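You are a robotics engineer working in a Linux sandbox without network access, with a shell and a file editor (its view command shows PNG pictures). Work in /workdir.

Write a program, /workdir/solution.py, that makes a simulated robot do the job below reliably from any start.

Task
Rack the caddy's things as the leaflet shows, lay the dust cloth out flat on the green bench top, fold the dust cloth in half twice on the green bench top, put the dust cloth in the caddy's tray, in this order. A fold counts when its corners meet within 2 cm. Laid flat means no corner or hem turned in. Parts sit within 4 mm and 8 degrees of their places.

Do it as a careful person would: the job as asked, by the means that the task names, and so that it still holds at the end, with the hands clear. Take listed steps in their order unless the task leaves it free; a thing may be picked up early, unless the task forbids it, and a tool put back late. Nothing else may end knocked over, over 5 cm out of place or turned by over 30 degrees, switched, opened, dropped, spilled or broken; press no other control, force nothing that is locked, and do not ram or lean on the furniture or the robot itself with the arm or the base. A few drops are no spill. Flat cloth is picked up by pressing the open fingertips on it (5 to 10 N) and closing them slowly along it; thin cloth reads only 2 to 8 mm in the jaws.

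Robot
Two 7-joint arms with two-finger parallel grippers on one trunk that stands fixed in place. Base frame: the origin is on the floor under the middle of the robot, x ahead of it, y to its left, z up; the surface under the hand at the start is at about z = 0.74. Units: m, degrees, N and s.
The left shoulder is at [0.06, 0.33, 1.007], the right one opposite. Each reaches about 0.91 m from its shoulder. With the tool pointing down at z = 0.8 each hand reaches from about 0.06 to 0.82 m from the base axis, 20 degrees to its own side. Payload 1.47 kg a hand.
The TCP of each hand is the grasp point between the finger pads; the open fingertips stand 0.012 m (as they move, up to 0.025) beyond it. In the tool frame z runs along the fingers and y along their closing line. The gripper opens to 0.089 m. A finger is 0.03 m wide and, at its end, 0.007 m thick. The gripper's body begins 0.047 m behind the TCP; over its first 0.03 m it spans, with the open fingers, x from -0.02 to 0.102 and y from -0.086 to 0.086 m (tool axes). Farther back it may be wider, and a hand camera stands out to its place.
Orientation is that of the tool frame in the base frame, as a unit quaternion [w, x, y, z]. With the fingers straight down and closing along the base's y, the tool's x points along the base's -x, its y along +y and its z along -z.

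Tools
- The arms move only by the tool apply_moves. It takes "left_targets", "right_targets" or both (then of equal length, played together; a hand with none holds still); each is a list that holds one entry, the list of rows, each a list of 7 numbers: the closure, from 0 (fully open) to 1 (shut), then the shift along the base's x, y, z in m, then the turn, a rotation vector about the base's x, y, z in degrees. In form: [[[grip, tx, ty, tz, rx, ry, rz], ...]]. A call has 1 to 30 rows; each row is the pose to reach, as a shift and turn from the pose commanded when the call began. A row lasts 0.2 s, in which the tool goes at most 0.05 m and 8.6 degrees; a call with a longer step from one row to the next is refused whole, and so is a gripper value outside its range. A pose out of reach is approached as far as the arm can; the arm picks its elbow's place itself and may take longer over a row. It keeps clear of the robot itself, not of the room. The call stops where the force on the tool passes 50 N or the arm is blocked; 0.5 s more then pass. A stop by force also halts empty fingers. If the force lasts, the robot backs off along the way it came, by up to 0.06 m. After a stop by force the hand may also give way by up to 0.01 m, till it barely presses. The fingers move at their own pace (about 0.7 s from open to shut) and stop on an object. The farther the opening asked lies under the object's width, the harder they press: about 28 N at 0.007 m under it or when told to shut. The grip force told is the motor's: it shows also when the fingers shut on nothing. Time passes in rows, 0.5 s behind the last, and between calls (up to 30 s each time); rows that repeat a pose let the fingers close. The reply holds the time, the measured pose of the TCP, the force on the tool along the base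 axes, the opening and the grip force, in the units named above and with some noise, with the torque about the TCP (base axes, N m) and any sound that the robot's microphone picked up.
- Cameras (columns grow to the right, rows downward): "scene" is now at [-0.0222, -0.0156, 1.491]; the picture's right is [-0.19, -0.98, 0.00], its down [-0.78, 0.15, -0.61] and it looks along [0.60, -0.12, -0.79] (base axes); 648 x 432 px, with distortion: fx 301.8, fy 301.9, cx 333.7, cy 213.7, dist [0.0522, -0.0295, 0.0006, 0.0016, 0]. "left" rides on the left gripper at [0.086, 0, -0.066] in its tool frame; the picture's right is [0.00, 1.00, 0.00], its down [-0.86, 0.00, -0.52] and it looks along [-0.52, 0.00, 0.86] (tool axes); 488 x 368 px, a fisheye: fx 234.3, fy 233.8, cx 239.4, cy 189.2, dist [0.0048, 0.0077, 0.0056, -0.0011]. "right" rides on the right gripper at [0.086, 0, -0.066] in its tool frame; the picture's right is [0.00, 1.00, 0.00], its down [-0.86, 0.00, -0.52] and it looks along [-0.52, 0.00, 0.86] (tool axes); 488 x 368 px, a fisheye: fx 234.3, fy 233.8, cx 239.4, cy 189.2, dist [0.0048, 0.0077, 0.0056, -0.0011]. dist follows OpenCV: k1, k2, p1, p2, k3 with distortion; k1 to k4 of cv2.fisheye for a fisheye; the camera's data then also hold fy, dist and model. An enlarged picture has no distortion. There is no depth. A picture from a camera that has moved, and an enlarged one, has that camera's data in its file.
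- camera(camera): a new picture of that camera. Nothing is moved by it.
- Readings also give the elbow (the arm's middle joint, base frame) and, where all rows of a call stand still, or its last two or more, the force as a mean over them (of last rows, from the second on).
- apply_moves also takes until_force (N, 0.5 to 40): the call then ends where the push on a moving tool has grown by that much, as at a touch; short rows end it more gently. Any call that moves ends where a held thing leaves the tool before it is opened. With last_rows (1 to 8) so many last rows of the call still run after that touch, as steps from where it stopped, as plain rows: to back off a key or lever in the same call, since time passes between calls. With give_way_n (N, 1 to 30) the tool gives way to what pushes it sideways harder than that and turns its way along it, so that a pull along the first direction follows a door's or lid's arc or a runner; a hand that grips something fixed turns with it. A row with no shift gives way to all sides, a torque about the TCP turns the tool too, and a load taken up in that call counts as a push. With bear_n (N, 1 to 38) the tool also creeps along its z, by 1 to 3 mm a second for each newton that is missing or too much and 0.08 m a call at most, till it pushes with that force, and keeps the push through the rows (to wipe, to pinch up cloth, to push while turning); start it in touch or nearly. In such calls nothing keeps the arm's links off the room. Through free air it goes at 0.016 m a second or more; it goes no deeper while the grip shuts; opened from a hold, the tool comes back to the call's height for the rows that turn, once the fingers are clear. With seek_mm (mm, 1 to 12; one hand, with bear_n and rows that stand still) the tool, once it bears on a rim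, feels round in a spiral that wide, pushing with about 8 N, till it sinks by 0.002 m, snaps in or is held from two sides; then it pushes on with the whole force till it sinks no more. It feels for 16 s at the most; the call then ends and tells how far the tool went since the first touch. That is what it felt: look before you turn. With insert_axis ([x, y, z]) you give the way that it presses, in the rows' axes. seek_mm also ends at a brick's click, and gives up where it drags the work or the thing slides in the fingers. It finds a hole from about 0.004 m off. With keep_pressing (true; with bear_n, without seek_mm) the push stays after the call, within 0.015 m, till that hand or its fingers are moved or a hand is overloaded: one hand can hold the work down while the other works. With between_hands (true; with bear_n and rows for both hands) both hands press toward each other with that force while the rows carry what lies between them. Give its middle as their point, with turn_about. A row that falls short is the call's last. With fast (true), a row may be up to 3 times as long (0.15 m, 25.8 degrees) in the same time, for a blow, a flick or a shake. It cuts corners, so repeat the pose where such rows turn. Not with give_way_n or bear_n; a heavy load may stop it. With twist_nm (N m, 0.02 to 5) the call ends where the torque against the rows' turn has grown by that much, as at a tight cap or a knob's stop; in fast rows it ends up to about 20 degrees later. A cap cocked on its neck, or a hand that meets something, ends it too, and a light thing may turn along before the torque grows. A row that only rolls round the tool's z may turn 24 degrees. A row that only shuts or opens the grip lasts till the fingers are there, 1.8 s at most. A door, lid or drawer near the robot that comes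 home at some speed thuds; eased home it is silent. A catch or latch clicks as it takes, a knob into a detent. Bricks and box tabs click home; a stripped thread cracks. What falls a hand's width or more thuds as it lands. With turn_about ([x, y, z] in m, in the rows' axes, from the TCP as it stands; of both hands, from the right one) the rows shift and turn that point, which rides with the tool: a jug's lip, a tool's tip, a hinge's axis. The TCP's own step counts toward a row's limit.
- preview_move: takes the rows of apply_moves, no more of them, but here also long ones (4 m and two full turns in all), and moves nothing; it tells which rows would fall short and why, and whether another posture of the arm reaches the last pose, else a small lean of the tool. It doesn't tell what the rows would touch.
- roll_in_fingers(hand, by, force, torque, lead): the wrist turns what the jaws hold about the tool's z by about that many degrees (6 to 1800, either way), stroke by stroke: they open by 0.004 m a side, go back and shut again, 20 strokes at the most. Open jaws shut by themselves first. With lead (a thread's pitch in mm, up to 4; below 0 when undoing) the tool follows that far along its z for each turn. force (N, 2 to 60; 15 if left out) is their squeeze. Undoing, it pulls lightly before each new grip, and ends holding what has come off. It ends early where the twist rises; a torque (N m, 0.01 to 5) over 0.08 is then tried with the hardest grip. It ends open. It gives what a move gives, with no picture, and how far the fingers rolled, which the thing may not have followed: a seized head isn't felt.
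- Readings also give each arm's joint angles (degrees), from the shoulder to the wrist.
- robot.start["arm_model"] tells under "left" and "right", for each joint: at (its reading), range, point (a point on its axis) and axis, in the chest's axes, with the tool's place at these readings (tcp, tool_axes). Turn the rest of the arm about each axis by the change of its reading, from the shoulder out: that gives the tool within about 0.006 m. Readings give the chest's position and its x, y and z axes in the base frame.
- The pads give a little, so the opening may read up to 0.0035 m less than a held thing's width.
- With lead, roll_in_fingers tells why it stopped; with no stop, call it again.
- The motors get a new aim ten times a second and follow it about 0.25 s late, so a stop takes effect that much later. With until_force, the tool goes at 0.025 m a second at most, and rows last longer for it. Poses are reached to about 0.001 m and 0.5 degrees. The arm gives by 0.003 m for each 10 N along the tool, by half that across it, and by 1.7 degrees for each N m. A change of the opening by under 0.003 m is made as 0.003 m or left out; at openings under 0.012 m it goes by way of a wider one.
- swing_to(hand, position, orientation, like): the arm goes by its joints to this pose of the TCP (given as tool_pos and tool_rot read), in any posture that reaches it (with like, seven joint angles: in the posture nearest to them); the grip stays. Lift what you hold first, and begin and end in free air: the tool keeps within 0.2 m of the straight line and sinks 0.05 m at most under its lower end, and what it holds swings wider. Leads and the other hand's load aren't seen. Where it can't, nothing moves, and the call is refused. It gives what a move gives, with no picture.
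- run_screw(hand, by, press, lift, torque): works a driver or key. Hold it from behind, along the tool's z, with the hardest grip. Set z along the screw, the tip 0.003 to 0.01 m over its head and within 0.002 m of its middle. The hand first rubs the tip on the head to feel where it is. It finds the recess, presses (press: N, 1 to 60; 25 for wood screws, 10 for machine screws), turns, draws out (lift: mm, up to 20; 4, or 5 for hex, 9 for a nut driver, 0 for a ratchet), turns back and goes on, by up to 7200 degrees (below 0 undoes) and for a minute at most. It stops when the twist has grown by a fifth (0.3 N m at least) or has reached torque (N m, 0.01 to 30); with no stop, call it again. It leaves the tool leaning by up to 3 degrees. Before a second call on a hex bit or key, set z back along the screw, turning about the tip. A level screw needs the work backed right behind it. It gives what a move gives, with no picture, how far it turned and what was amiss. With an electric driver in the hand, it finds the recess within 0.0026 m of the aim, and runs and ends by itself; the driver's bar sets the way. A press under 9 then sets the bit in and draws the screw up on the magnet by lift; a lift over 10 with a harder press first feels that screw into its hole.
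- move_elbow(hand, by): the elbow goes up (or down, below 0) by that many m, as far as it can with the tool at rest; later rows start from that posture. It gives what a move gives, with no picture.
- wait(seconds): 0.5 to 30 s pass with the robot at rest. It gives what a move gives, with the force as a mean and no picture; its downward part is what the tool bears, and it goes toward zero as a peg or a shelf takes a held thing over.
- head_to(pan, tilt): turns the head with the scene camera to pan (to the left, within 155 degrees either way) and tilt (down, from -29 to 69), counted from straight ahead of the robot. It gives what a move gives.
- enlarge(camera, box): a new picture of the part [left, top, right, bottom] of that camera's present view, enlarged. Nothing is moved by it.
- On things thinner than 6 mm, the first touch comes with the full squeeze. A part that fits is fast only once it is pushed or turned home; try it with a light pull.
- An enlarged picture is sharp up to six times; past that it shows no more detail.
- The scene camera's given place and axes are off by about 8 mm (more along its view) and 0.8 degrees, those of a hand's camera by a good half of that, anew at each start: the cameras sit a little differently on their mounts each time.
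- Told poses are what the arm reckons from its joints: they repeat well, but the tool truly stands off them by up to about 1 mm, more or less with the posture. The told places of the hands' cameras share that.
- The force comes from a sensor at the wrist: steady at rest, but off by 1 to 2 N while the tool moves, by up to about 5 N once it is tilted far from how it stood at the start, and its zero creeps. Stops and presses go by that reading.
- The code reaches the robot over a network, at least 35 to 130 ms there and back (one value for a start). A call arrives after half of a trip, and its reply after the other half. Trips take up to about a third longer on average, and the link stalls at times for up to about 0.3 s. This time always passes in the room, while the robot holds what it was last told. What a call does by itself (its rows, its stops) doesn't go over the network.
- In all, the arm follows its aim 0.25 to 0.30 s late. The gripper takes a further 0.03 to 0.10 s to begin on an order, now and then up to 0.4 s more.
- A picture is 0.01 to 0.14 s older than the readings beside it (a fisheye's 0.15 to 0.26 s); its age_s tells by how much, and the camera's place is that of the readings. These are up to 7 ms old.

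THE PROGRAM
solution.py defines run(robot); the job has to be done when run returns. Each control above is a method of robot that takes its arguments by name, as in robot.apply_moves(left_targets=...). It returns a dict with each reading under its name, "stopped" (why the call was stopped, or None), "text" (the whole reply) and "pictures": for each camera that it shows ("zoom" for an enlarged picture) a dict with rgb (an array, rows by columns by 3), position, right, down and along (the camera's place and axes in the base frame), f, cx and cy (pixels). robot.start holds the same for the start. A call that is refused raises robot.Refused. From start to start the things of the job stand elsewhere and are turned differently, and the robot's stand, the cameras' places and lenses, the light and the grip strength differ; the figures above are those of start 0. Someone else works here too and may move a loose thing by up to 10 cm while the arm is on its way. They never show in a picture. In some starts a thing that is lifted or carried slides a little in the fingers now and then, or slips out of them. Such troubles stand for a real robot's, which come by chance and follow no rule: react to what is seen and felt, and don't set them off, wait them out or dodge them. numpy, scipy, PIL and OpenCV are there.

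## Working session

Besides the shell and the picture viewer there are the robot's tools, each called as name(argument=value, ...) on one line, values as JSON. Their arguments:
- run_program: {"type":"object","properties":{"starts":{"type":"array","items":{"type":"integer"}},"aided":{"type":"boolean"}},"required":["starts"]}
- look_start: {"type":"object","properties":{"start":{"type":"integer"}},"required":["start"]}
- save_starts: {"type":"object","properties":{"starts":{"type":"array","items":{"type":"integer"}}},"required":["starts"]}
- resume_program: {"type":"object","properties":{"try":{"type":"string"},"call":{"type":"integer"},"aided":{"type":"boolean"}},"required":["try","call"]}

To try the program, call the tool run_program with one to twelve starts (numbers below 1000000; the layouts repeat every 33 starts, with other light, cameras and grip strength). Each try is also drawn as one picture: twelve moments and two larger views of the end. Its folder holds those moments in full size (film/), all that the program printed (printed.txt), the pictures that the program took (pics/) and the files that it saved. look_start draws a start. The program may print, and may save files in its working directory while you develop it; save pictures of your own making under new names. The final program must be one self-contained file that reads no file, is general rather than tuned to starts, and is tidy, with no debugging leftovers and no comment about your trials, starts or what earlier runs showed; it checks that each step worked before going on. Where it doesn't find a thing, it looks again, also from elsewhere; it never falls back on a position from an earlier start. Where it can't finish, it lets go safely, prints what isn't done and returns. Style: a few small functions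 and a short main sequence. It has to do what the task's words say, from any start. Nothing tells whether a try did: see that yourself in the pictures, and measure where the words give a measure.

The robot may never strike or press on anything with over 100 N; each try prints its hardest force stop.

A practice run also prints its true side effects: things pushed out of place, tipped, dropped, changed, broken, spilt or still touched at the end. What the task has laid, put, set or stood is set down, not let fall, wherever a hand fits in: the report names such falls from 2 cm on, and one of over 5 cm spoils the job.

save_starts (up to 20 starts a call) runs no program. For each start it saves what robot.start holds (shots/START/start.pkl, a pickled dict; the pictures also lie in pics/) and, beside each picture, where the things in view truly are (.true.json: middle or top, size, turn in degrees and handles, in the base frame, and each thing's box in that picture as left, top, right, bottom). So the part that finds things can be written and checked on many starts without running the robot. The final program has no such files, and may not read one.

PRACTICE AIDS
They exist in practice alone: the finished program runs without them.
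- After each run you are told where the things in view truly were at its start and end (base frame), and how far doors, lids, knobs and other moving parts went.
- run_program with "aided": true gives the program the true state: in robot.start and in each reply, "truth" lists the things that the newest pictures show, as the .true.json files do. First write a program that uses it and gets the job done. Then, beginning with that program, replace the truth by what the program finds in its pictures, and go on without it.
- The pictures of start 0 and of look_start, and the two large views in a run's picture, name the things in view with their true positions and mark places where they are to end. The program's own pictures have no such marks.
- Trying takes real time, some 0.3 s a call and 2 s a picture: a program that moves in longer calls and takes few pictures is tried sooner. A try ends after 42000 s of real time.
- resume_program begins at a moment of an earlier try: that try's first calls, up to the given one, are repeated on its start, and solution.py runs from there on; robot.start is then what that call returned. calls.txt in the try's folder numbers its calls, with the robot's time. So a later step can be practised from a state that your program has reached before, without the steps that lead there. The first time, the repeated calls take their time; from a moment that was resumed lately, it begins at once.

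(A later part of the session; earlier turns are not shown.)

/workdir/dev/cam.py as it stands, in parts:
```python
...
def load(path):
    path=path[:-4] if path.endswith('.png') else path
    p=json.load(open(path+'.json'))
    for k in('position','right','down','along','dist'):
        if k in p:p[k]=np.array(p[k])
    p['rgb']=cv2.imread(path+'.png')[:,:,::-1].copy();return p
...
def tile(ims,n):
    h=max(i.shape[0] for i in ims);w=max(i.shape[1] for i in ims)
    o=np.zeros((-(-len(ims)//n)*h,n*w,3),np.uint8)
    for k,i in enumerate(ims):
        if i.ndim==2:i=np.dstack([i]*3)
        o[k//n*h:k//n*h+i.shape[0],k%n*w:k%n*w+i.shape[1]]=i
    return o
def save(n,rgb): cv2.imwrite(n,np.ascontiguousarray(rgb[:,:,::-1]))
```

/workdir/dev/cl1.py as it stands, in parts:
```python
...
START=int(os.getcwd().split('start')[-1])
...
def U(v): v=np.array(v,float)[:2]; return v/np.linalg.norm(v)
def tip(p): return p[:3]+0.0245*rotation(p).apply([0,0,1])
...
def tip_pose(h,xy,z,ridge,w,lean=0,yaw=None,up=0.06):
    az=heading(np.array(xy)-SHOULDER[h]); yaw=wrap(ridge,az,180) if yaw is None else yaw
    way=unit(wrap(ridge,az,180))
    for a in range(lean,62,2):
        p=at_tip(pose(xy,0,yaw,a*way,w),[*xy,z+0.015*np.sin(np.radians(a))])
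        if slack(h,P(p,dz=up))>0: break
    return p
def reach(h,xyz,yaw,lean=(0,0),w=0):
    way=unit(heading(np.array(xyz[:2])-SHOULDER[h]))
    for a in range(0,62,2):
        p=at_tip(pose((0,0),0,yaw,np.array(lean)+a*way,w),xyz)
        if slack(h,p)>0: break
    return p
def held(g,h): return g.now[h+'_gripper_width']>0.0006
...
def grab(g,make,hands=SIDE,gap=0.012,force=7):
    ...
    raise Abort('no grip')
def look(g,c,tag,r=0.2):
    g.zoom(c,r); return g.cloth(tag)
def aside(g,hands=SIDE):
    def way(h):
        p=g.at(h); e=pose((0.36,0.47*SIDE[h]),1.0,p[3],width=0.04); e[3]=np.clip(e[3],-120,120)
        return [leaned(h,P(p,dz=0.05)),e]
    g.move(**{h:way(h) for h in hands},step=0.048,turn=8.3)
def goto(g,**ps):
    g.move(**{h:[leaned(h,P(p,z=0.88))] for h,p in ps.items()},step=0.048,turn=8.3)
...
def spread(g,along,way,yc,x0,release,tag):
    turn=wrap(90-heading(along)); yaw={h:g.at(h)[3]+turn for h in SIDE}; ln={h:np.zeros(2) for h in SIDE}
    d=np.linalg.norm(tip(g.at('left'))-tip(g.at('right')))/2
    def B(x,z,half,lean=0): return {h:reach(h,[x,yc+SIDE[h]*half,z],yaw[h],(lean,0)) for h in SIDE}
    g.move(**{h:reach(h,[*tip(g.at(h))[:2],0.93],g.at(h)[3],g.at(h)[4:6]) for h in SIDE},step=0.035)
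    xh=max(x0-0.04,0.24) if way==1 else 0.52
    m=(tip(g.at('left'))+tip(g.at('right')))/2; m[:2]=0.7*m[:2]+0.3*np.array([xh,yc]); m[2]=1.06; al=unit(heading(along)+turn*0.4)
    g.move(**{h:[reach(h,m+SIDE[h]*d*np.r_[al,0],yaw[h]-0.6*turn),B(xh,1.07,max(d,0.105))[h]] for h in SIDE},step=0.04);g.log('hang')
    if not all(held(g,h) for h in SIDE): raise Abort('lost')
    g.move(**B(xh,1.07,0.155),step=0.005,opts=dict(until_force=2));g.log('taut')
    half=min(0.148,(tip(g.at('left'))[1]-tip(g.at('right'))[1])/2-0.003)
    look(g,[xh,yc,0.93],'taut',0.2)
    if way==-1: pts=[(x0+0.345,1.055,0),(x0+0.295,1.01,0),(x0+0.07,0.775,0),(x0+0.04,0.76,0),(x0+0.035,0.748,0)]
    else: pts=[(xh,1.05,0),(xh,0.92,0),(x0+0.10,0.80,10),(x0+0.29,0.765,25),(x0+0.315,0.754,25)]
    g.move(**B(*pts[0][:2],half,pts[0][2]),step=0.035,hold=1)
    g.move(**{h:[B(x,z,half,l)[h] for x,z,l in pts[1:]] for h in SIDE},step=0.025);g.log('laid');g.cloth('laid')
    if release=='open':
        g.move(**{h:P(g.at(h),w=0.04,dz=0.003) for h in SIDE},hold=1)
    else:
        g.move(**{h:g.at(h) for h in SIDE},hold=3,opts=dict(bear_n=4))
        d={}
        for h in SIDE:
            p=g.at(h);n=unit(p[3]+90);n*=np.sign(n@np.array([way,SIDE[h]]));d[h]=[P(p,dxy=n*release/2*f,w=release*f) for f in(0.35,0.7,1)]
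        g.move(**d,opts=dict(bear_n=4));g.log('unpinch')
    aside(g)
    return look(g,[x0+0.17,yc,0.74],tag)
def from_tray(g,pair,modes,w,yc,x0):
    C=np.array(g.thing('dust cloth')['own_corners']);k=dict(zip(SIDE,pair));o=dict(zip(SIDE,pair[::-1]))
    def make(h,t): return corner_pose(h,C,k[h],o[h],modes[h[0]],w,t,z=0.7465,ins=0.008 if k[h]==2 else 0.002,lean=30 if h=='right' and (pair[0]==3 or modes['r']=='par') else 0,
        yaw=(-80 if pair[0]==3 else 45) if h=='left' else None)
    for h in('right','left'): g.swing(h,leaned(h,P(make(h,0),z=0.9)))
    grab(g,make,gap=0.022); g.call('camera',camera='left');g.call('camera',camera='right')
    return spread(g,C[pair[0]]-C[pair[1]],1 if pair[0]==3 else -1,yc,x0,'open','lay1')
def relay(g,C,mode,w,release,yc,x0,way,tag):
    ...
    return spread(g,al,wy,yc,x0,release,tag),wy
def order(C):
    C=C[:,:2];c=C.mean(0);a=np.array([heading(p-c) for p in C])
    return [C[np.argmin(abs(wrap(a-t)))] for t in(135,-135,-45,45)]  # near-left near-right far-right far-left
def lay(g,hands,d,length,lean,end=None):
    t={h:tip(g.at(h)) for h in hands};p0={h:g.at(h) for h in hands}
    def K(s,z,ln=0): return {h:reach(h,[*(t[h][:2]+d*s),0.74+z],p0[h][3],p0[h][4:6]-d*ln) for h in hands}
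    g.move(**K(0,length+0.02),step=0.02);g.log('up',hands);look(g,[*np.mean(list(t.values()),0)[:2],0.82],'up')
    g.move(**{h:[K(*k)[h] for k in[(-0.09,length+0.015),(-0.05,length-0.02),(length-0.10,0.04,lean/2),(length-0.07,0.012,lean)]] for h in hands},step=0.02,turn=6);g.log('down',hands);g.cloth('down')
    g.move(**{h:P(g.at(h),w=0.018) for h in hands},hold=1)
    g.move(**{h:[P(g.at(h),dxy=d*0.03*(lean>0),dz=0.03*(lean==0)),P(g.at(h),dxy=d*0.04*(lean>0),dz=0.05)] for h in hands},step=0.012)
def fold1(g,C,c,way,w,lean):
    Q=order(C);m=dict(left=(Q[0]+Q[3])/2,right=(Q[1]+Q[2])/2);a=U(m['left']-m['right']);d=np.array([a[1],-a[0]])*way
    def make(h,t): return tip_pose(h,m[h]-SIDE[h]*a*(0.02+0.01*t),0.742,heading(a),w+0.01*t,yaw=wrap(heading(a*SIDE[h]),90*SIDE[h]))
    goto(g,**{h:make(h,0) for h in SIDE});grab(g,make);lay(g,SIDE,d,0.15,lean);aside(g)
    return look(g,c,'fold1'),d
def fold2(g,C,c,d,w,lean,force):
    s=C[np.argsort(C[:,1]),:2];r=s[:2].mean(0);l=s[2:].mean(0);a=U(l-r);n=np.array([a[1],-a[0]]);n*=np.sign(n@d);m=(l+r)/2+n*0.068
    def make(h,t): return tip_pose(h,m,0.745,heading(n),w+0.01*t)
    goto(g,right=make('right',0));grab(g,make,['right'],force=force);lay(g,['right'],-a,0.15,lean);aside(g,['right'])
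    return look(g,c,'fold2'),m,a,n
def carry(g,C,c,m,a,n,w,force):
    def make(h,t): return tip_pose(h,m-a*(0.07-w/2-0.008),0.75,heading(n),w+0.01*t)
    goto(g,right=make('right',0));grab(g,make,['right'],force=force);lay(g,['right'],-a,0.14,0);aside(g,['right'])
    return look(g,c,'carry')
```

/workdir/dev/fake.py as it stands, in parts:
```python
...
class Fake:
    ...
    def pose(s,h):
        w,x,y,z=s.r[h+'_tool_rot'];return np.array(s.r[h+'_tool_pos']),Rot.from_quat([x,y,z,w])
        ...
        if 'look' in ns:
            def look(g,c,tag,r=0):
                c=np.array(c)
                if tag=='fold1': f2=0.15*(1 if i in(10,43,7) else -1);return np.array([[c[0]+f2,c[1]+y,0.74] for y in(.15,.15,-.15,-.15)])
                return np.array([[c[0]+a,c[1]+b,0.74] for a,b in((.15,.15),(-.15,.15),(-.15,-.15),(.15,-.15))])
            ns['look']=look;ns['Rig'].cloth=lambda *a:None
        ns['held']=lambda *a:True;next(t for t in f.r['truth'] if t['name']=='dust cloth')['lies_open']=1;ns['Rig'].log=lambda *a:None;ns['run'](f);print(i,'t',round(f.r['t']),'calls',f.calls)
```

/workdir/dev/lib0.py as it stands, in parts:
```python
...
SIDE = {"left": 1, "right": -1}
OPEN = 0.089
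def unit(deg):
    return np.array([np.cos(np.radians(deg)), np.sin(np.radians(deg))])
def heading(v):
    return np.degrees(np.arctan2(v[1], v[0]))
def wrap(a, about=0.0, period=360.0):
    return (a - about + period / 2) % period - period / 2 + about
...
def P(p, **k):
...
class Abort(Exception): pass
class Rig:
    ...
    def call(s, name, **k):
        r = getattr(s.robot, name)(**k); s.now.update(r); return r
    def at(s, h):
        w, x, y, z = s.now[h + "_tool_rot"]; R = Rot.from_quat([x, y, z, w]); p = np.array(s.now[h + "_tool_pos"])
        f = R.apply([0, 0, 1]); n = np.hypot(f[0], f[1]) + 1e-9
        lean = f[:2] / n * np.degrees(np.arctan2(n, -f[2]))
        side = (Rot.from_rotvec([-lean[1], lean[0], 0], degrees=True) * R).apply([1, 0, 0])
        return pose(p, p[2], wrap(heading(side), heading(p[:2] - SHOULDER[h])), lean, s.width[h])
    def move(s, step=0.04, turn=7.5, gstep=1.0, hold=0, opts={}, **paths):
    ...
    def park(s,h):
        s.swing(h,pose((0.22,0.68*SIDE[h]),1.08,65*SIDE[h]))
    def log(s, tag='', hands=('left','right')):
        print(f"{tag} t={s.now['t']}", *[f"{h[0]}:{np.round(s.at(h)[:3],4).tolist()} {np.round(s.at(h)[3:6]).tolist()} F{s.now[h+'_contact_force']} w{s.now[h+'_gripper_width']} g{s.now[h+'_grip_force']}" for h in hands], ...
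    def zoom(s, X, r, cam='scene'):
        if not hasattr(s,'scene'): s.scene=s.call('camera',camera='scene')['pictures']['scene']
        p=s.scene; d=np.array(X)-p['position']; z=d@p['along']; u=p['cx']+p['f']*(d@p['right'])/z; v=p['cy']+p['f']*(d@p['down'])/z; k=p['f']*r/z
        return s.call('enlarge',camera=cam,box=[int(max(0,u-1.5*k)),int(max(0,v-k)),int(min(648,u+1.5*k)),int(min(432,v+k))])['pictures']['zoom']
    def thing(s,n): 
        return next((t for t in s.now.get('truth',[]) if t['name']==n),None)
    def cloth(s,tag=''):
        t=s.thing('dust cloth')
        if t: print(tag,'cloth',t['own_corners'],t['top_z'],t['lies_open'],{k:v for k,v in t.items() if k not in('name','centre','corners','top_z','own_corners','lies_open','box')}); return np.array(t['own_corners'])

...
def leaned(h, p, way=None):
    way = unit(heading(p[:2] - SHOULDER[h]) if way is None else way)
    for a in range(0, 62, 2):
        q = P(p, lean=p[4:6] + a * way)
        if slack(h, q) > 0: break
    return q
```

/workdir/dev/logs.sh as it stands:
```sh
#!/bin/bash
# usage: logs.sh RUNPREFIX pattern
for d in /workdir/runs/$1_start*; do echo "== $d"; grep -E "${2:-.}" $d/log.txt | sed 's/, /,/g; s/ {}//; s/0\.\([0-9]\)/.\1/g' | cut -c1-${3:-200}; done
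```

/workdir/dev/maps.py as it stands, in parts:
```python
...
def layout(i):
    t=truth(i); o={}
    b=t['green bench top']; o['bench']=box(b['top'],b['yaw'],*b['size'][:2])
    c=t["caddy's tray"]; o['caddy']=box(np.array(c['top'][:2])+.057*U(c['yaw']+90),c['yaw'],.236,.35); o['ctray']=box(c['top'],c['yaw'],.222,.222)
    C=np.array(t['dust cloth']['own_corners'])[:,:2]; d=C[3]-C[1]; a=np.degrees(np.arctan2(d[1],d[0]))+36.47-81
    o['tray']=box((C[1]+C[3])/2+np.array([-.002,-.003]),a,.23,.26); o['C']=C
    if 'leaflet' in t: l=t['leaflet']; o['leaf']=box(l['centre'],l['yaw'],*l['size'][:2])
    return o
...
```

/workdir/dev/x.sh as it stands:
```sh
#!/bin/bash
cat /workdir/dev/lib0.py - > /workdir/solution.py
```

View /tmp/a.png

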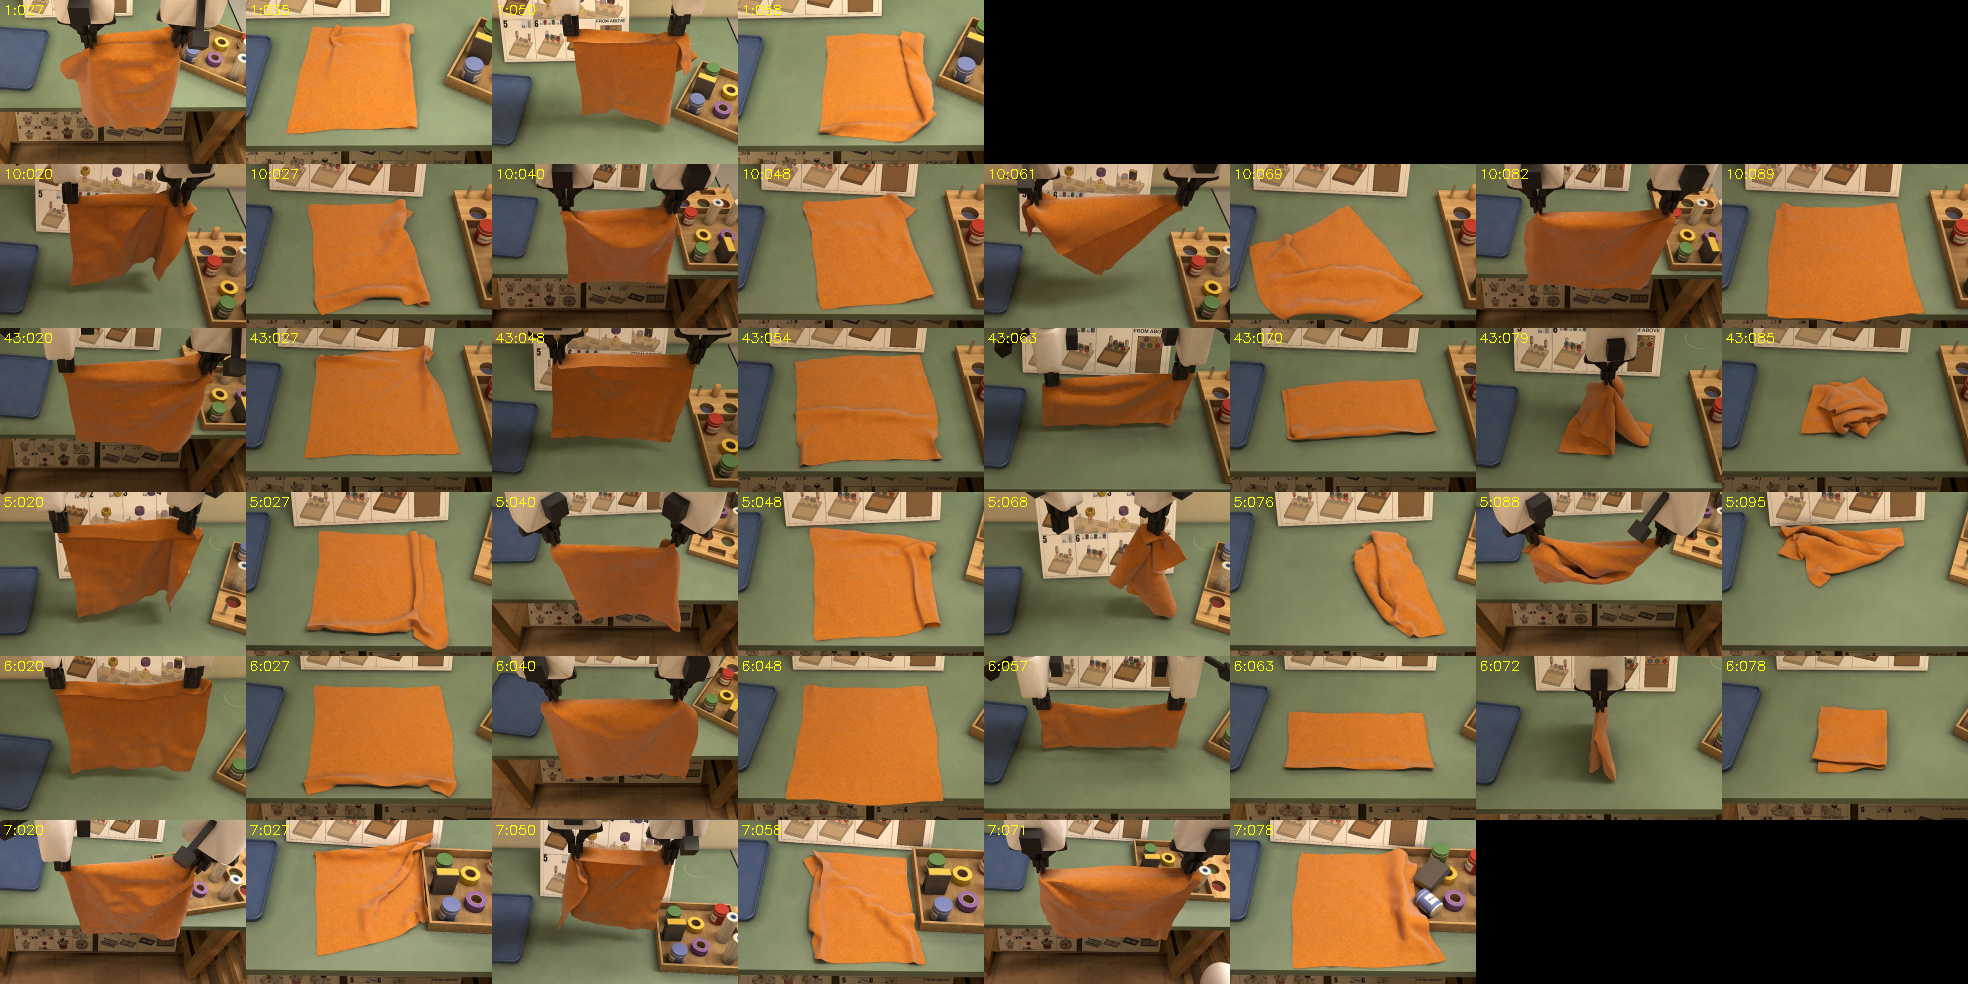

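```bash
cd /workdir; dev/logs.sh 009 '^(bear|shut|lift|MISS)' 170 | sed 's/ F\[[^]]*\]//g; s/ g[0-9.]*//g' | awk '/==/||/lift/||/MISS/||/bear/' | cut -c1-150; python3 - <<'E'
import sys,glob; sys.path.insert(0,'/workdir/dev')
from cam import *
ims=[]
for s in('6','10'):
    for f in sorted(glob.glob(f'/workdir/runs/009_start{s}/pics/*zoom.png'))[-4:]:
        i=load(f)['rgb'];h,w=i.shape[:2];ims.append(i[int(h*.12):int(h*.92),int(w*.2):int(w*.8)])
save('/tmp/a.png',tile(ims,4))
E
```

```text
== /workdir/runs/009_start1
bear t=19.2 l:[.6591,.2486,.7714] [-99.0,.0,.0] w.0405 r:[.4974,.2758,.7738] [76.0,7.0,29.0] w.0405 
lift t=27.2 l:[.6579,.249,.7967] [-99.0,-.0,.0] w.0 r:[.4969,.2777,.7964] [76.0,7.0,29.0] w.0032 
MISSED ['left'] 0
bear t=32.9 l:[.6516,.2546,.7688] [-99.0,.0,-.0] w.0489 
lift t=37.3 l:[.6495,.2545,.7979] [-99.0,.0,-.0] w.0032 
bear t=67.0 l:[.4526,.1378,.7656] [94.0,.0,.0] w.04 r:[.4659,-.0743,.7659] [-86.0,-.0,-.0] w.04 
lift t=74.8 l:[.4507,.1378,.7928] [93.0,.0,.0] w.0027 r:[.4641,-.0744,.7933] [-87.0,-.0,.0] w.0024 
bear t=102.5 l:[.7168,-.1297,.861] [8.0,34.0,5.0] w.0389 r:[.4748,-.1633,.8612] [155.0,-.0,-.0] w.0392 
lift t=105.1 l:[.7183,-.13,.8885] [8.0,34.0,5.0] w.0 r:[.4753,-.1632,.8922] [155.0,.0,-.0] w.0 
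MISSED ['left','right'] 0
bear t=11.5 l:[.726,-.1282,.8716] [8.0,33.0,5.0] w.0475 r:[.4742,-.1627,.8788] [154.0,.0,-.0] w.0481 
lift t=113.1 l:[.7268,-.1279,.8983] [8.0,33.0,5.0] w.0 r:[.474,-.1624,.9085] [154.0,.0,-.0] w.0 
MISSED ['left','right'] 1
bear t=118.4 l:[.7294,-.1256,.8862] [8.0,33.0,5.0] w.0559 r:[.4741,-.1627,.8999] [154.0,.0,-.0] w.0559 
lift t=122.0 l:[.7287,-.1233,.9136] [8.0,33.0,4.0] w.0 r:[.4744,-.1631,.9297] [154.0,.0,-.0] w.0 
MISSED ['left','right'] 2
== /workdir/runs/009_start10
bear t=18.3 l:[.5266,.3776,.7693] [76.0,.0,-.0] w.0408 r:[.4811,.2271,.7696] [-7.0,.0,.0] w.0404 
lift t=25.7 l:[.5254,.3777,.7957] [76.0,.0,.0] w.0028 r:[.4803,.226,.7943] [-7.0,-.0,.0] w.0108 
bear t=54.3 l:[.7087,.04,.7691] [-6.0,24.0,-2.0] w.04 r:[.6848,-.1854,.7698] [-6.0,24.0,-2.0] w.0404 
lift t=58.3 l:[.7073,.0339,.7931] [-6.0,24.0,-3.0] w.0024 r:[.6838,-.1798,.7945] [-5.0,24.0,-2.0] w.002 
bear t=85.9 l:[.4552,-.1636,.7655] [-105.0,.0,-.0] w.0396 r:[.6877,-.2259,.7661] [75.0,.0,-.0] w.0396 
lift t=93.7 l:[.4539,-.1621,.7919] [-105.0,.0,.0] w.0024 r:[.6856,-.2266,.7899] [75.0,.0,-.0] w.0024 
bear t=122.3 l:[.5768,.1301,.7719] [3.0,21.0,12.0] w.0392 r:[.6991,-.0738,.7696] [3.0,21.0,12.0] w.0392 
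lift t=13.1 l:[.5778,.1323,.7973] [3.0,21.0,12.0] w.0024 r:[.6986,-.0741,.7928] [3.0,21.0,12.0] w.0028 
bear t=159.1 l:[.5499,.0546,.766] [93.0,.0,-.0] w.0388 r:[.5639,-.2262,.7658] [-87.0,.0,-.0] w.0392 
lift t=166.9 l:[.5489,.0548,.7918] [93.0,.0,-.0] w.0024 r:[.5625,-.2259,.7918] [-87.0,.0,.0] w.0 
MISSED ['right'] 0
bear t=171.5 r:[.5644,-.2156,.7644] [-87.0,-.0,-.0] w.05 
lift t=179.3 r:[.5625,-.216,.7912] [-87.0,-.0,-.0] w.0028 
bear t=20.8 r:[.571,-.0739,.7645] [.0,-.0,.0] w.0504 
lift t=204.3 r:[.5701,-.0745,.7923] [.0,-.0,-.0] w.0036 
bear t=224.7 r:[.5714,-.1091,.7669] [1.0,.0,.0] w.0504 
lift t=229.1 r:[.5706,-.1089,.7937] [1.0,.0,.0] w.0036 
== /workdir/runs/009_start43
bear t=17.4 l:[.6703,.1989,.7698] [-7.0,.0,.0] w.0407 r:[.4908,.2136,.774] [76.0,7.0,29.0] w.0395 
lift t=26.1 l:[.6683,.1994,.7951] [-7.0,.0,.0] w.0027 r:[.4913,.2166,.7963] [76.0,7.0,29.0] w.0027 
bear t=55.5 l:[.4423,.0564,.7655] [2.0,.0,.0] w.0399 r:[.4531,-.2347,.7659] [2.0,.0,.0] w.0399 
lift t=63.3 l:[.4415,.0566,.7923] [2.0,.0,.0] w.0 r:[.452,-.2352,.7932] [2.0,-.0,.0] w.0023 
MISSED ['left'] 0
bear t=68.2 l:[.4493,.0458,.7636] [2.0,.0,-.0] w.0483 
lift t=75.8 l:[.4478,.0465,.7913] [2.0,-.0,-.0] w.0023 
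bear t=99.8 l:[.5652,.067,.7657] [94.0,.0,.0] w.0399 r:[.5854,-.2163,.7656] [-86.0,.0,-.0] w.0403 
lift t=107.6 l:[.5635,.0674,.7917] [94.0,-.0,.0] w.0023 r:[.5842,-.2163,.7917] [-86.0,.0,-.0] w.0027 
bear t=129.5 r:[.5723,-.0721,.7663] [6.0,-.0,.0] w.0384 
lift t=133.5 r:[.5717,-.0727,.7925] [5.0,-.0,-.0] w.0019 
bear t=155.1 r:[.5774,-.1133,.7699] [5.0,.0,.0] w.0399 
lift t=163.4 r:[.576,-.1145,.7949] [6.0,.0,-.0] w.0019 
== /workdir/runs/009_start5
bear t=18.6 l:[.5314,.48,.7698] [83.0,.0,.0] w.0405 r:[.5175,.3245,.7735] [42.0,16.0,15.0] w.0405 
lift t=26.5 l:[.5302,.4794,.7959] [83.0,-.0,.0] w.0029 r:[.5183,.3244,.7974] [42.0,16.0,15.0] w.0029 
bear t=57.0 l:[.6508,.1149,.7691] [39.0,19.0,15.0] w.04 r:[.6251,-.1183,.7695] [-51.0,15.0,-18.0] w.04 
lift t=65.3 l:[.6489,.1132,.7935] [39.0,18.0,15.0] w.0033 r:[.623,-.1168,.7953] [-51.0,15.0,-18.0] w.002 
bear t=92.3 l:[.3846,.079,.766] [-37.0,.0,-.0] w.04 r:[.4117,-.111,.7662] [53.0,.0,-.0] w.0396 
lift t=101.4 l:[.3826,.0806,.7917] [-37.0,-.0,-.0] w.0 r:[.4104,-.1107,.7937] [53.0,.0,.0] w.0029 
MISSED ['left'] 0
bear t=106.0 l:[.3957,.0698,.765] [-37.0,.0,.0] w.0488 
lift t=11.1 l:[.3948,.07,.7937] [-37.0,.0,-.0] w.0108 
bear t=137.9 l:[.6194,-.0738,.7725] [-22.0,22.0,-9.0] w.0387 r:[.389,-.1718,.7699] [68.0,9.0,22.0] w.0392 
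lift t=146.8 l:[.6181,-.0731,.7984] [-23.0,22.0,-9.0] w.0048 r:[.3891,-.171,.7976] [68.0,9.0,22.0] w.0024 
== /workdir/runs/009_start6
bear t=19.6 l:[.4945,.4619,.7697] [73.0,.0,.0] w.0405 r:[.4515,.2981,.7737] [74.0,8.0,29.0] w.0399 
lift t=31.8 l:[.4935,.4613,.7963] [74.0,-.0,.0] w.0024 r:[.4526,.3027,.7961] [74.0,8.0,29.0] w.0027 
bear t=59.8 l:[.6636,.1264,.7686] [-.0,24.0,-.0] w.0488 r:[.6617,-.1501,.7665] [-.0,24.0,-.0] w.0488 
lift t=67.6 l:[.6617,.116,.7933] [-1.0,24.0,-1.0] w.0027 r:[.6594,-.1388,.7928] [.0,25.0,1.0] w.0027 
bear t=93.4 l:[.5122,.1442,.7643] [9.0,.0,-.0] w.0508 r:[.5085,-.1488,.764] [-91.0,.0,-.0] w.0491 
lift t=97.5 l:[.5103,.1448,.7925] [89.0,-.0,-.0] w.0024 r:[.5072,-.1498,.7907] [-91.0,-.0,.0] w.0024 
bear t=118.6 r:[.5114,.0026,.7639] [-.0,.0,-.0] w.0496 
lift t=122.8 r:[.5103,.0012,.7889] [-1.0,-.0,-.0] w.0044 
bear t=144.3 r:[.511,-.0352,.7651] [-1.0,.0,-.0] w.0503 
lift t=148.4 r:[.5094,-.0358,.7907] [-1.0,.0,.0] w.0032 
== /workdir/runs/009_start7
bear t=17.9 l:[.6869,.2133,.77] [-4.0,1.0,-.0] w.04 r:[.5092,.2276,.7723] [38.0,24.0,19.0] w.04 
lift t=26.9 l:[.6856,.2129,.7945] [-4.0,.0,.0] w.0025 r:[.5131,.2309,.7943] [38.0,24.0,18.0] w.0109 
bear t=58.5 l:[.6379,.0489,.7671] [-86.0,1.0,-.0] w.0341 r:[.4052,.0348,.7647] [94.0,-.0,.0] w.0329 
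lift t=62.6 l:[.6358,.0495,.7902] [-87.0,.0,-.0] w.0 r:[.4044,.0337,.7903] [94.0,.0,.0] w.0 
MISSED ['left','right'] 0
bear t=68.3 l:[.6285,.0422,.7657] [-86.0,.0,.0] w.044 r:[.4153,.0293,.7638] [94.0,-.0,.0] w.0428 
lift t=76.8 l:[.6194,.0394,.7901] [-86.0,-1.0,.0] w.0028 r:[.4223,.0273,.7916] [94.0,1.0,.0] w.0028 
bear t=106.1 l:[.6467,.0485,.7707] [3.0,24.0,.0] w.0347 r:[.6614,-.18,.7678] [3.0,24.0,2.0] w.0347 
lift t=11.6 l:[.6472,.05,.7953] [3.0,24.0,1.0] w.0019 r:[.6595,-.1808,.7909] [3.0,24.0,1.0] w.0025 
```

View /tmp/a.png

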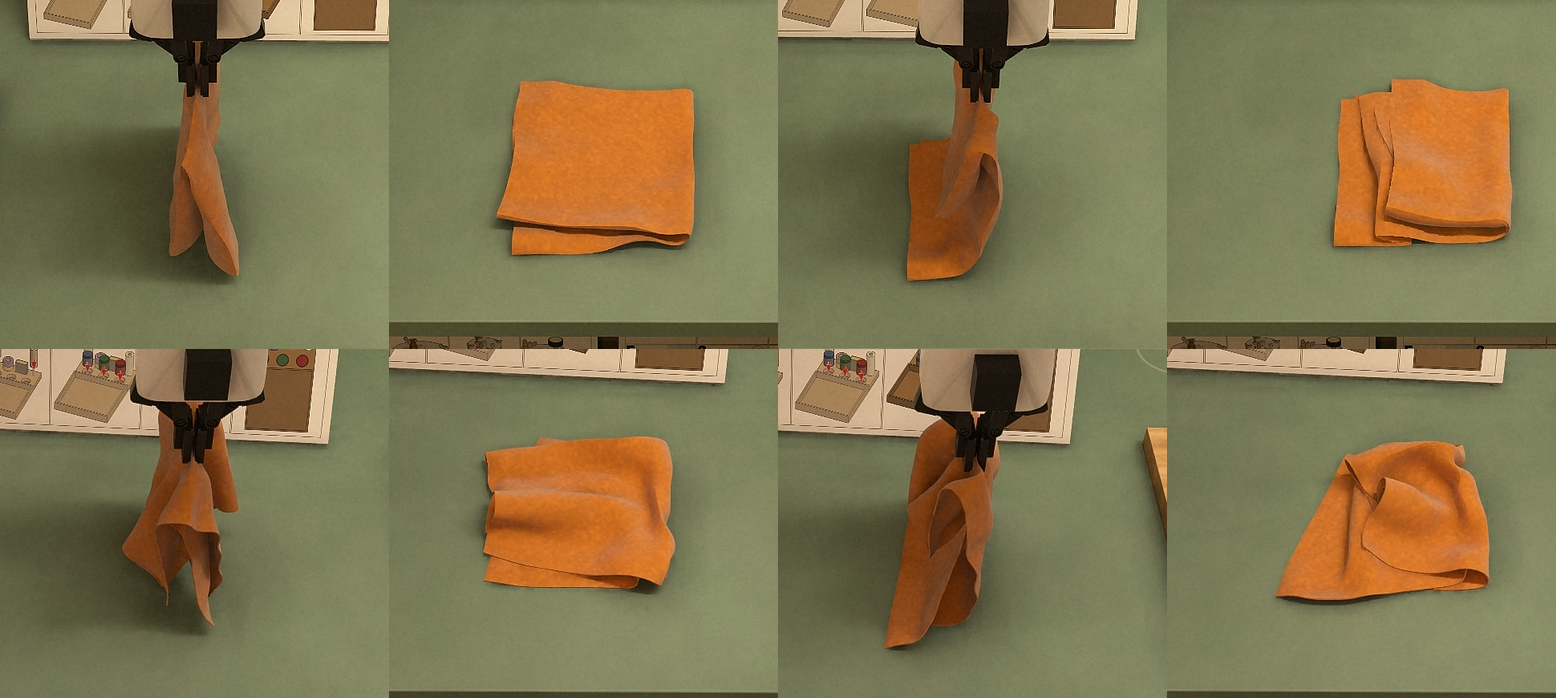

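```bash
cd /workdir
python3 - <<'E'
import sys; sys.path.insert(0,'/workdir/dev')
from maps import *
for i in range(33):
    o=layout(i); x0=o['bench'][:,0].min(); print(i,'x0 %.2f'%x0,'bench y %.2f %.2f'%(o['bench'][:,1].min(),o['bench'][:,1].max()),'caddy y %.2f %.2f'%(o['caddy'][:,1].min(),o['caddy'][:,1].max()),'tray y %.2f %.2f'%(o['tray'][:,1].min(),o['tray'][:,1].max()),'gap %.2f'%(o['tray'][:,1].min()-o['caddy'][:,1].max()), 'leaf %.3f'%(o['leaf'][:,0].min()-x0) if 'leaf' in o else '')
E
```

```text
0 x0 0.40 bench y -0.65 0.41 caddy y -0.51 -0.23 tray y 0.06 0.33 gap 0.29 leaf 0.393
1 x0 0.40 bench y -0.49 0.56 caddy y -0.64 -0.22 tray y 0.21 0.47 gap 0.43 
2 x0 0.40 bench y -0.65 0.41 caddy y -0.55 -0.28 tray y -0.02 0.27 gap 0.26 
3 x0 0.40 bench y -0.45 0.60 caddy y -0.53 -0.17 tray y 0.22 0.49 gap 0.39 
4 x0 0.40 bench y -0.55 0.51 caddy y -0.46 -0.06 tray y 0.11 0.44 gap 0.17 
5 x0 0.35 bench y -0.49 0.56 caddy y -0.59 -0.24 tray y 0.27 0.51 gap 0.52 
6 x0 0.35 bench y -0.55 0.51 caddy y -0.65 -0.25 tray y 0.23 0.49 gap 0.48 leaf 0.379
7 x0 0.35 bench y -0.55 0.51 caddy y -0.60 -0.21 tray y 0.17 0.41 gap 0.38 
8 x0 0.45 bench y -0.55 0.51 caddy y -0.45 -0.06 tray y 0.20 0.48 gap 0.26 
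9 x0 0.40 bench y -0.59 0.46 caddy y -0.62 -0.22 tray y 0.11 0.42 gap 0.34 
10 x0 0.40 bench y -0.55 0.51 caddy y -0.57 -0.32 tray y 0.15 0.41 gap 0.47 leaf 0.354
11 x0 0.35 bench y -0.55 0.51 caddy y -0.40 0.01 tray y 0.09 0.34 gap 0.08 
12 x0 0.40 bench y -0.65 0.41 caddy y -0.82 -0.40 tray y 0.04 0.29 gap 0.44 
13 x0 0.50 bench y -0.55 0.51 caddy y -0.62 -0.21 tray y 0.12 0.38 gap 0.33 
14 x0 0.25 bench y -0.49 0.56 caddy y -0.66 -0.29 tray y 0.16 0.41 gap 0.45 leaf 0.358
15 x0 0.45 bench y -0.65 0.41 caddy y -0.59 -0.35 tray y 0.07 0.33 gap 0.42 
16 x0 0.40 bench y -0.65 0.41 caddy y -0.71 -0.33 tray y 0.06 0.36 gap 0.39 
17 x0 0.50 bench y -0.55 0.51 caddy y -0.56 -0.19 tray y 0.22 0.46 gap 0.41 
18 x0 0.50 bench y -0.49 0.56 caddy y -0.31 0.05 tray y 0.13 0.42 gap 0.08 
19 x0 0.45 bench y -0.55 0.51 caddy y -0.69 -0.27 tray y 0.19 0.45 gap 0.46 
20 x0 0.35 bench y -0.49 0.56 caddy y -0.51 -0.26 tray y 0.24 0.50 gap 0.50 leaf 0.346
21 x0 0.45 bench y -0.55 0.51 caddy y -0.70 -0.32 tray y 0.20 0.44 gap 0.52 
22 x0 0.45 bench y -0.55 0.51 caddy y -0.71 -0.29 tray y 0.12 0.36 gap 0.40 
23 x0 0.45 bench y -0.65 0.41 caddy y -0.59 -0.18 tray y 0.01 0.29 gap 0.19 
24 x0 0.45 bench y -0.65 0.41 caddy y -0.80 -0.38 tray y 0.13 0.37 gap 0.51 
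25 x0 0.50 bench y -0.49 0.56 caddy y -0.53 -0.15 tray y 0.28 0.54 gap 0.43 
26 x0 0.40 bench y -0.49 0.56 caddy y -0.30 -0.04 tray y 0.15 0.47 gap 0.19 
27 x0 0.35 bench y -0.55 0.51 caddy y -0.59 -0.17 tray y 0.18 0.44 gap 0.35 
28 x0 0.40 bench y -0.45 0.60 caddy y -0.63 -0.24 tray y 0.30 0.54 gap 0.54 
29 x0 0.50 bench y -0.49 0.56 caddy y -0.58 -0.18 tray y 0.22 0.48 gap 0.40 
30 x0 0.35 bench y -0.49 0.56 caddy y -0.65 -0.23 tray y 0.14 0.43 gap 0.37 
31 x0 0.45 bench y -0.49 0.56 caddy y -0.33 0.09 tray y 0.18 0.46 gap 0.09 
32 x0 0.35 bench y -0.65 0.41 caddy y -0.67 -0.27 tray y 0.07 0.30 gap 0.34 leaf 0.358
```

```bash
cd /workdir; python3 - <<'E'
s=open('dev/cl1.py').read()
s=s[:s.index('def order(C)')].replace('S=0.30','S=0.34')
s=s.replace("m[2]=1.06","m[2]=1.09").replace("B(xh,1.07,max(d,0.105))","B(xh,1.10,max(d,0.125))").replace("g.move(**B(xh,1.07,0.155),step=0.005","g.move(**B(xh,1.10,0.17),step=0.005").replace("half=min(0.148,","half=min(0.165,")
s=s.replace("    look(g,[xh,yc,0.93],'taut',0.2)\n","")
s=s.replace("if way==-1: pts=[(x0+0.345,1.055,0),(x0+0.295,1.01,0),(x0+0.07,0.775,0),(x0+0.04,0.76,0),(x0+0.035,0.748,0)]",
 "xe=min(x0+0.01,0.42)\n    if way==-1: pts=[(xe+0.345,1.08,0),(xe+0.295,1.035,0),(xe+0.035,0.775,0),(xe+0.005,0.76,0),(xe,0.748,0)]")
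s=s.replace("(x0+0.29,0.765,25),(x0+0.315,0.754,25)","(x0+0.305,0.765,25),(x0+0.33,0.754,25)").replace("(xh,1.05,0),(xh,0.92,0),(x0+0.10,0.80,10)","(xh,1.08,0),(xh,0.95,0),(x0+0.12,0.81,10)")
s=s.replace("    aside(g)\n    return look(g,[x0+0.17,yc,0.74],tag)","    return look(g,[x0+0.17,yc,0.74],tag)")
s=s.replace("def look(g,c,tag,r=0.2):\n    g.zoom(c,r); return g.cloth(tag)\n",'''def ground(p,uv,z):
    d=p['along']+np.outer((uv[:,0]-p['cx'])/p['f'],p['right'])+np.outer((uv[:,1]-p['cy'])/p.get('fy',p['f']),p['down'])
    return (p['position']+d*((z-p['position'][2])/d[:,2:]))[:,:2]
def look(g,c,tag,r=0.2):
    g.move(**{h:leaned(h,P(g.at(h),dz=0.05)) for h in SIDE if g.at(h)[2]<0.9} or {'right':g.at('right')})
    g.move(left=pose((0.36,0.47),1.0,np.clip(g.at('left')[3],-90,90),width=0.05),right=leaned('right',pose((c[0]-0.05,c[1]),1.07,0,(12,0)),0),step=0.048,turn=8.3)
    p=g.call('enlarge',camera='right',box=[70,0,410,256])['pictures']['zoom']; g.pic={k:np.array(v) if isinstance(v,list) else v for k,v in p.items()}
    return g.cloth(tag)
def outline(g,z):
    a=cv2.GaussianBlur(g.pic['rgb'].astype(np.float32),(0,0),1.0)+1; m=((a[...,0]/a[...,1]>1.35)&(a[...,2]/a[...,0]<0.40)).astype(np.uint8)
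    m=cv2.morphologyEx(m,cv2.MORPH_OPEN,np.ones((5,5))); c=max(cv2.findContours(m,cv2.RETR_EXTERNAL,cv2.CHAIN_APPROX_NONE)[0],key=cv2.contourArea)[:,0]
    return ground(g.pic,c.astype(float),z)+g.off
def sides(o,a):
    (cx,cy),_,t=cv2.minAreaRect((o*1000).astype(np.float32)); a=unit(wrap(t,heading(a),90)); n=np.array([a[1],-a[0]]); c=np.array([cx,cy])/1000
    u,v=(o-c)@a,(o-c)@n; mu,mv=np.ptp(u)/2,np.ptp(v)/2
    e=[np.median(u[(abs(v)<0.6*mv)&(u*s>0)]) for s in(-1,1)]; f=[np.median(v[(abs(u)<0.6*mu)&(v*s>0)]) for s in(-1,1)]
    return c+a*np.mean(e)+n*np.mean(f),a,n,e[1]-e[0],f[1]-f[0]
def spreadof(C): return round(1000*max(np.linalg.norm(p[:2]-q[:2]) for p in C for q in C))
''')
s+='''def order(C):
    C=C[:,:2];c=C.mean(0);a=np.array([heading(p-c) for p in C])
    return [C[np.argmin(abs(wrap(a-t)))] for t in(135,-135,-45,45)]  # near-left near-right far-right far-left
def lay(g,hands,d,hang,end,stroke,drag=0.04,pic=False):
    t={h:tip(g.at(h))[:2] for h in hands};p0={h:g.at(h) for h in hands};m=np.mean(list(t.values()),0); shift=end-d*(hang+drag)-m
    def K(s,z,f=1): return {h:reach(h,[*(t[h]+f*shift+d*s),0.74+z],p0[h][3],p0[h][4:6]) for h in hands}
    g.move(**K(0,hang+0.025,0),step=0.02);g.log('up',hands)
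    if pic: g.zoom([*m,0.83],0.15)
    g.move(**{h:[K(*k)[h] for k in[(0,hang+0.015),(0.04,hang-0.02),(hang+drag-0.03,0.035),(hang+drag,0.012)]] for h in hands},step=0.02,turn=6);g.log('down',hands)
    g.move(**{h:P(g.at(h),w=0.024) for h in hands},hold=1)
    g.move(**{h:[leaned(h,P(g.at(h),dz=0.008)),leaned(h,P(g.at(h),dxy=d*stroke,dz=0.012)),leaned(h,P(g.at(h),dxy=d*stroke,dz=0.05))] for h in hands},step=0.012)
def fold1(g,C,c,way,w,stroke):
    Q=order(C);m=dict(left=(Q[0]+Q[3])/2,right=(Q[1]+Q[2])/2);a=U(m['left']-m['right']);d=np.array([a[1],-a[0]])*way
    def make(h,t): return tip_pose(h,m[h]-SIDE[h]*a*(0.025+0.01*t),0.742,heading(a),w+0.01*t,yaw=wrap(heading(a*SIDE[h]),90*SIDE[h]))
    goto(g,**{h:make(h,0) for h in SIDE});grab(g,make);lay(g,SIDE,d,0.17-w/2,(m['left']+m['right'])/2+d*(0.07-w/2)-np.array([0.03,0]),stroke)
    C=look(g,c,'fold1'); s=C[np.argsort(C[:,1])]; print('RESULT fold1',spreadof(s[:2]),spreadof(s[2:])); return C
def fold2(g,c,w,force,stroke,drag):
    m,a,n,la,ln=sides(outline(g,0.746),unit(90)); print('strip',m.round(3),round(heading(a),1),round(la,3),round(ln,3))
    def make(h,t): return tip_pose(h,m,0.745,heading(n),min(w+0.01*t,OPEN))
    goto(g,right=make('right',0));grab(g,make,['right'],force=force);lay(g,['right'],-a,0.17-w/2,m-a*(0.085-w/2),stroke,drag,True)
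    C=look(g,c,'fold2'); print('RESULT fold2',spreadof(C),g.thing('dust cloth')['lies_open']); return a
def carry(g,c,a,inner,outer,fixed,force,stroke):
    m,a,n,la,ln=sides(outline(g,0.75),a); print('packet',m.round(3),round(heading(a),1),round(la,3),round(ln,3))
    w=inner+outer; p=tip_pose('right',m-a*(la/2-inner+w/2),0.75,heading(n),w)
    goto(g,right=p); g.move(right=[P(p,dz=0.05),P(p,dz=0.012)]); g.move(right=g.at('right'),hold=7,opts=dict(bear_n=force)); g.log('bear',['right']); q=g.at('right')
    g.move(right=[P(q,dxy=a*fixed*w/2*f,w=w*(1-f)) for f in(np.linspace(0,1,7)[1:] if fixed else (0.5,1))],hold=1,opts=dict(bear_n=force)); g.log('shut',['right']); g.call('camera',camera='right')
    g.move(right=P(g.at('right'),dz=0.03),step=0.015); g.log('lift',['right'])
    if not held(g,'right'): raise Abort('no grip')
    lay(g,['right'],-a,0.17-inner*0.7,np.array(c[:2])-a*0.06,stroke,0.04,True)
    C=look(g,c,'carry'); print('RESULT carry',spreadof(C),g.thing('dust cloth')['lies_open']); return a
'''
open('dev/cl2.py','w').write(s)
E
cat > /tmp/m.py <<'E'
V={6:((1,0.05,0.03),(0.07,7,0.04,0.04),(0.035,0.012,1,7,0.03)),
   10:((-1,0.05,0.0),(0.085,7,0.05,0.04),(0.05,0.012,1,7,0.03)),
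   14:((1,0.05,0.03),(0.06,10,0.0,0.08),(0.024,0.012,1,7,0.0)),
   21:((-1,0.05,0.03),(0.07,10,0.04,0.08),(0.035,0.012,0,7,0.03)),
   25:((-1,0.06,0.04),(0.085,5,0.05,0.04),(0.073,0.012,1,7,0.05)),
   28:((1,0.06,0.04),(0.06,7,0.04,0.02),(0.07,0.012,0,10,0.05))}
def run(robot):
    if '/runs/' in os.getcwd(): sys.stdout=open('log.txt','w',buffering=1)
    g=Rig(robot); f1,f2,f3=V[START]; g.off=np.zeros(2)
    for h in SIDE: g.park(h)
    g.call('head_to',pan=0,tilt=50); g.scene=g.call('camera',camera='scene')['pictures']['scene']
    x0=g.thing('green bench top')['top'][0]-0.32; yc={6:0.02,10:-0.05,14:-0.04,21:0,25:0.09,28:0.02}[START]; c=[x0+0.17,yc,0.74]
    try:
        C=from_tray(g,(1,2),dict(l='par',r='par'),0.045,yc,x0); way=1
        for k in range(3):
            C,wy=relay(g,C,'perp',0.05,0.055,yc,x0,way,f'lay{k+2}'); way=-wy
            if g.thing('dust cloth')['lies_open']>0.93: break
        else: return
        g.off=C.mean(0)[:2]-sides(outline(g,0.742),unit(90))[0]; print('off',g.off)
        fold1(g,C,c,*f1)
        a=fold2(g,c,*f2)
        for k in range(2): a=carry(g,c,a,*f3)
    except Abort as e: print('ABORT',e); g.log('abort'); g.call('camera',camera='scene')
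E
cat dev/cl2.py /tmp/m.py | dev/x.sh
python3 - <<'E'
s=open('/workdir/dev/fake.py').read()
a=s.index("            def look(g,c,tag,r=0):"); b=s.index("            ns['look']=look")
s=s[:a]+'''            old=ns['look']
            def look(g,c,tag,r=0):
                old(g,c,tag);c=np.array(c);g.c=c
                return np.array([[c[0]+a,c[1]+b,0.74] for a,b in((.165,.17),(-.165,.17),(-.165,-.17),(.165,-.17))])
            ns['outline']=lambda g,z:g.c[:2]+np.array([[np.cos(t),np.sin(t)] for t in np.linspace(0,6.28,200)]).clip(-.6,.6)*.15
'''+s[b:]
open('/workdir/dev/fake.py','w').write(s)
E
python3 dev/fake.py 6 10 14 21 25 28 | grep -v -E '^(RESULT|packet|strip|off|relay)'
```

```text
6 t 149 calls 83
10 t 148 calls 83
14 t 148 calls 83
21 t 148 calls 83
UNREACHABLE call 63 right [0.668 0.072 0.872] 0.005 [33. 84. -8. -1.  7. 91. 34.]
UNREACHABLE call 63 right [0.668 0.072 0.89 ] 0.041 [33. 84. -8. -1.  7. 93. 34.]
UNREACHABLE call 63 right [0.667 0.071 0.908] 0.083 [33. 85. -8. -1.  7. 95. 34.]
UNREACHABLE call 65 right [0.667 0.09  0.906] 0.095 [34. 86. -8. -1.  7. 93. 35.]
UNREACHABLE call 65 right [0.666 0.108 0.904] 0.103 [35. 87. -8. -1.  7. 90. 37.]
25 t 147 calls 83
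28 t 147 calls 83
```

```bash
cd /workdir; sed -i 's/-np.array(\[0.03,0\]),stroke)/-np.array([0.05 if c[0]>0.6 else 0,0]),stroke)/; s/np.array(c\[:2\])-a\*0.06,stroke/np.array(c[:2])-a*0.06-[0.05*(c[0]>0.6),0],stroke/' dev/cl2.py; cat dev/cl2.py /tmp/m.py | dev/x.sh; python3 dev/fake.py 25 | grep -c UNREACH
```

```text
5
```

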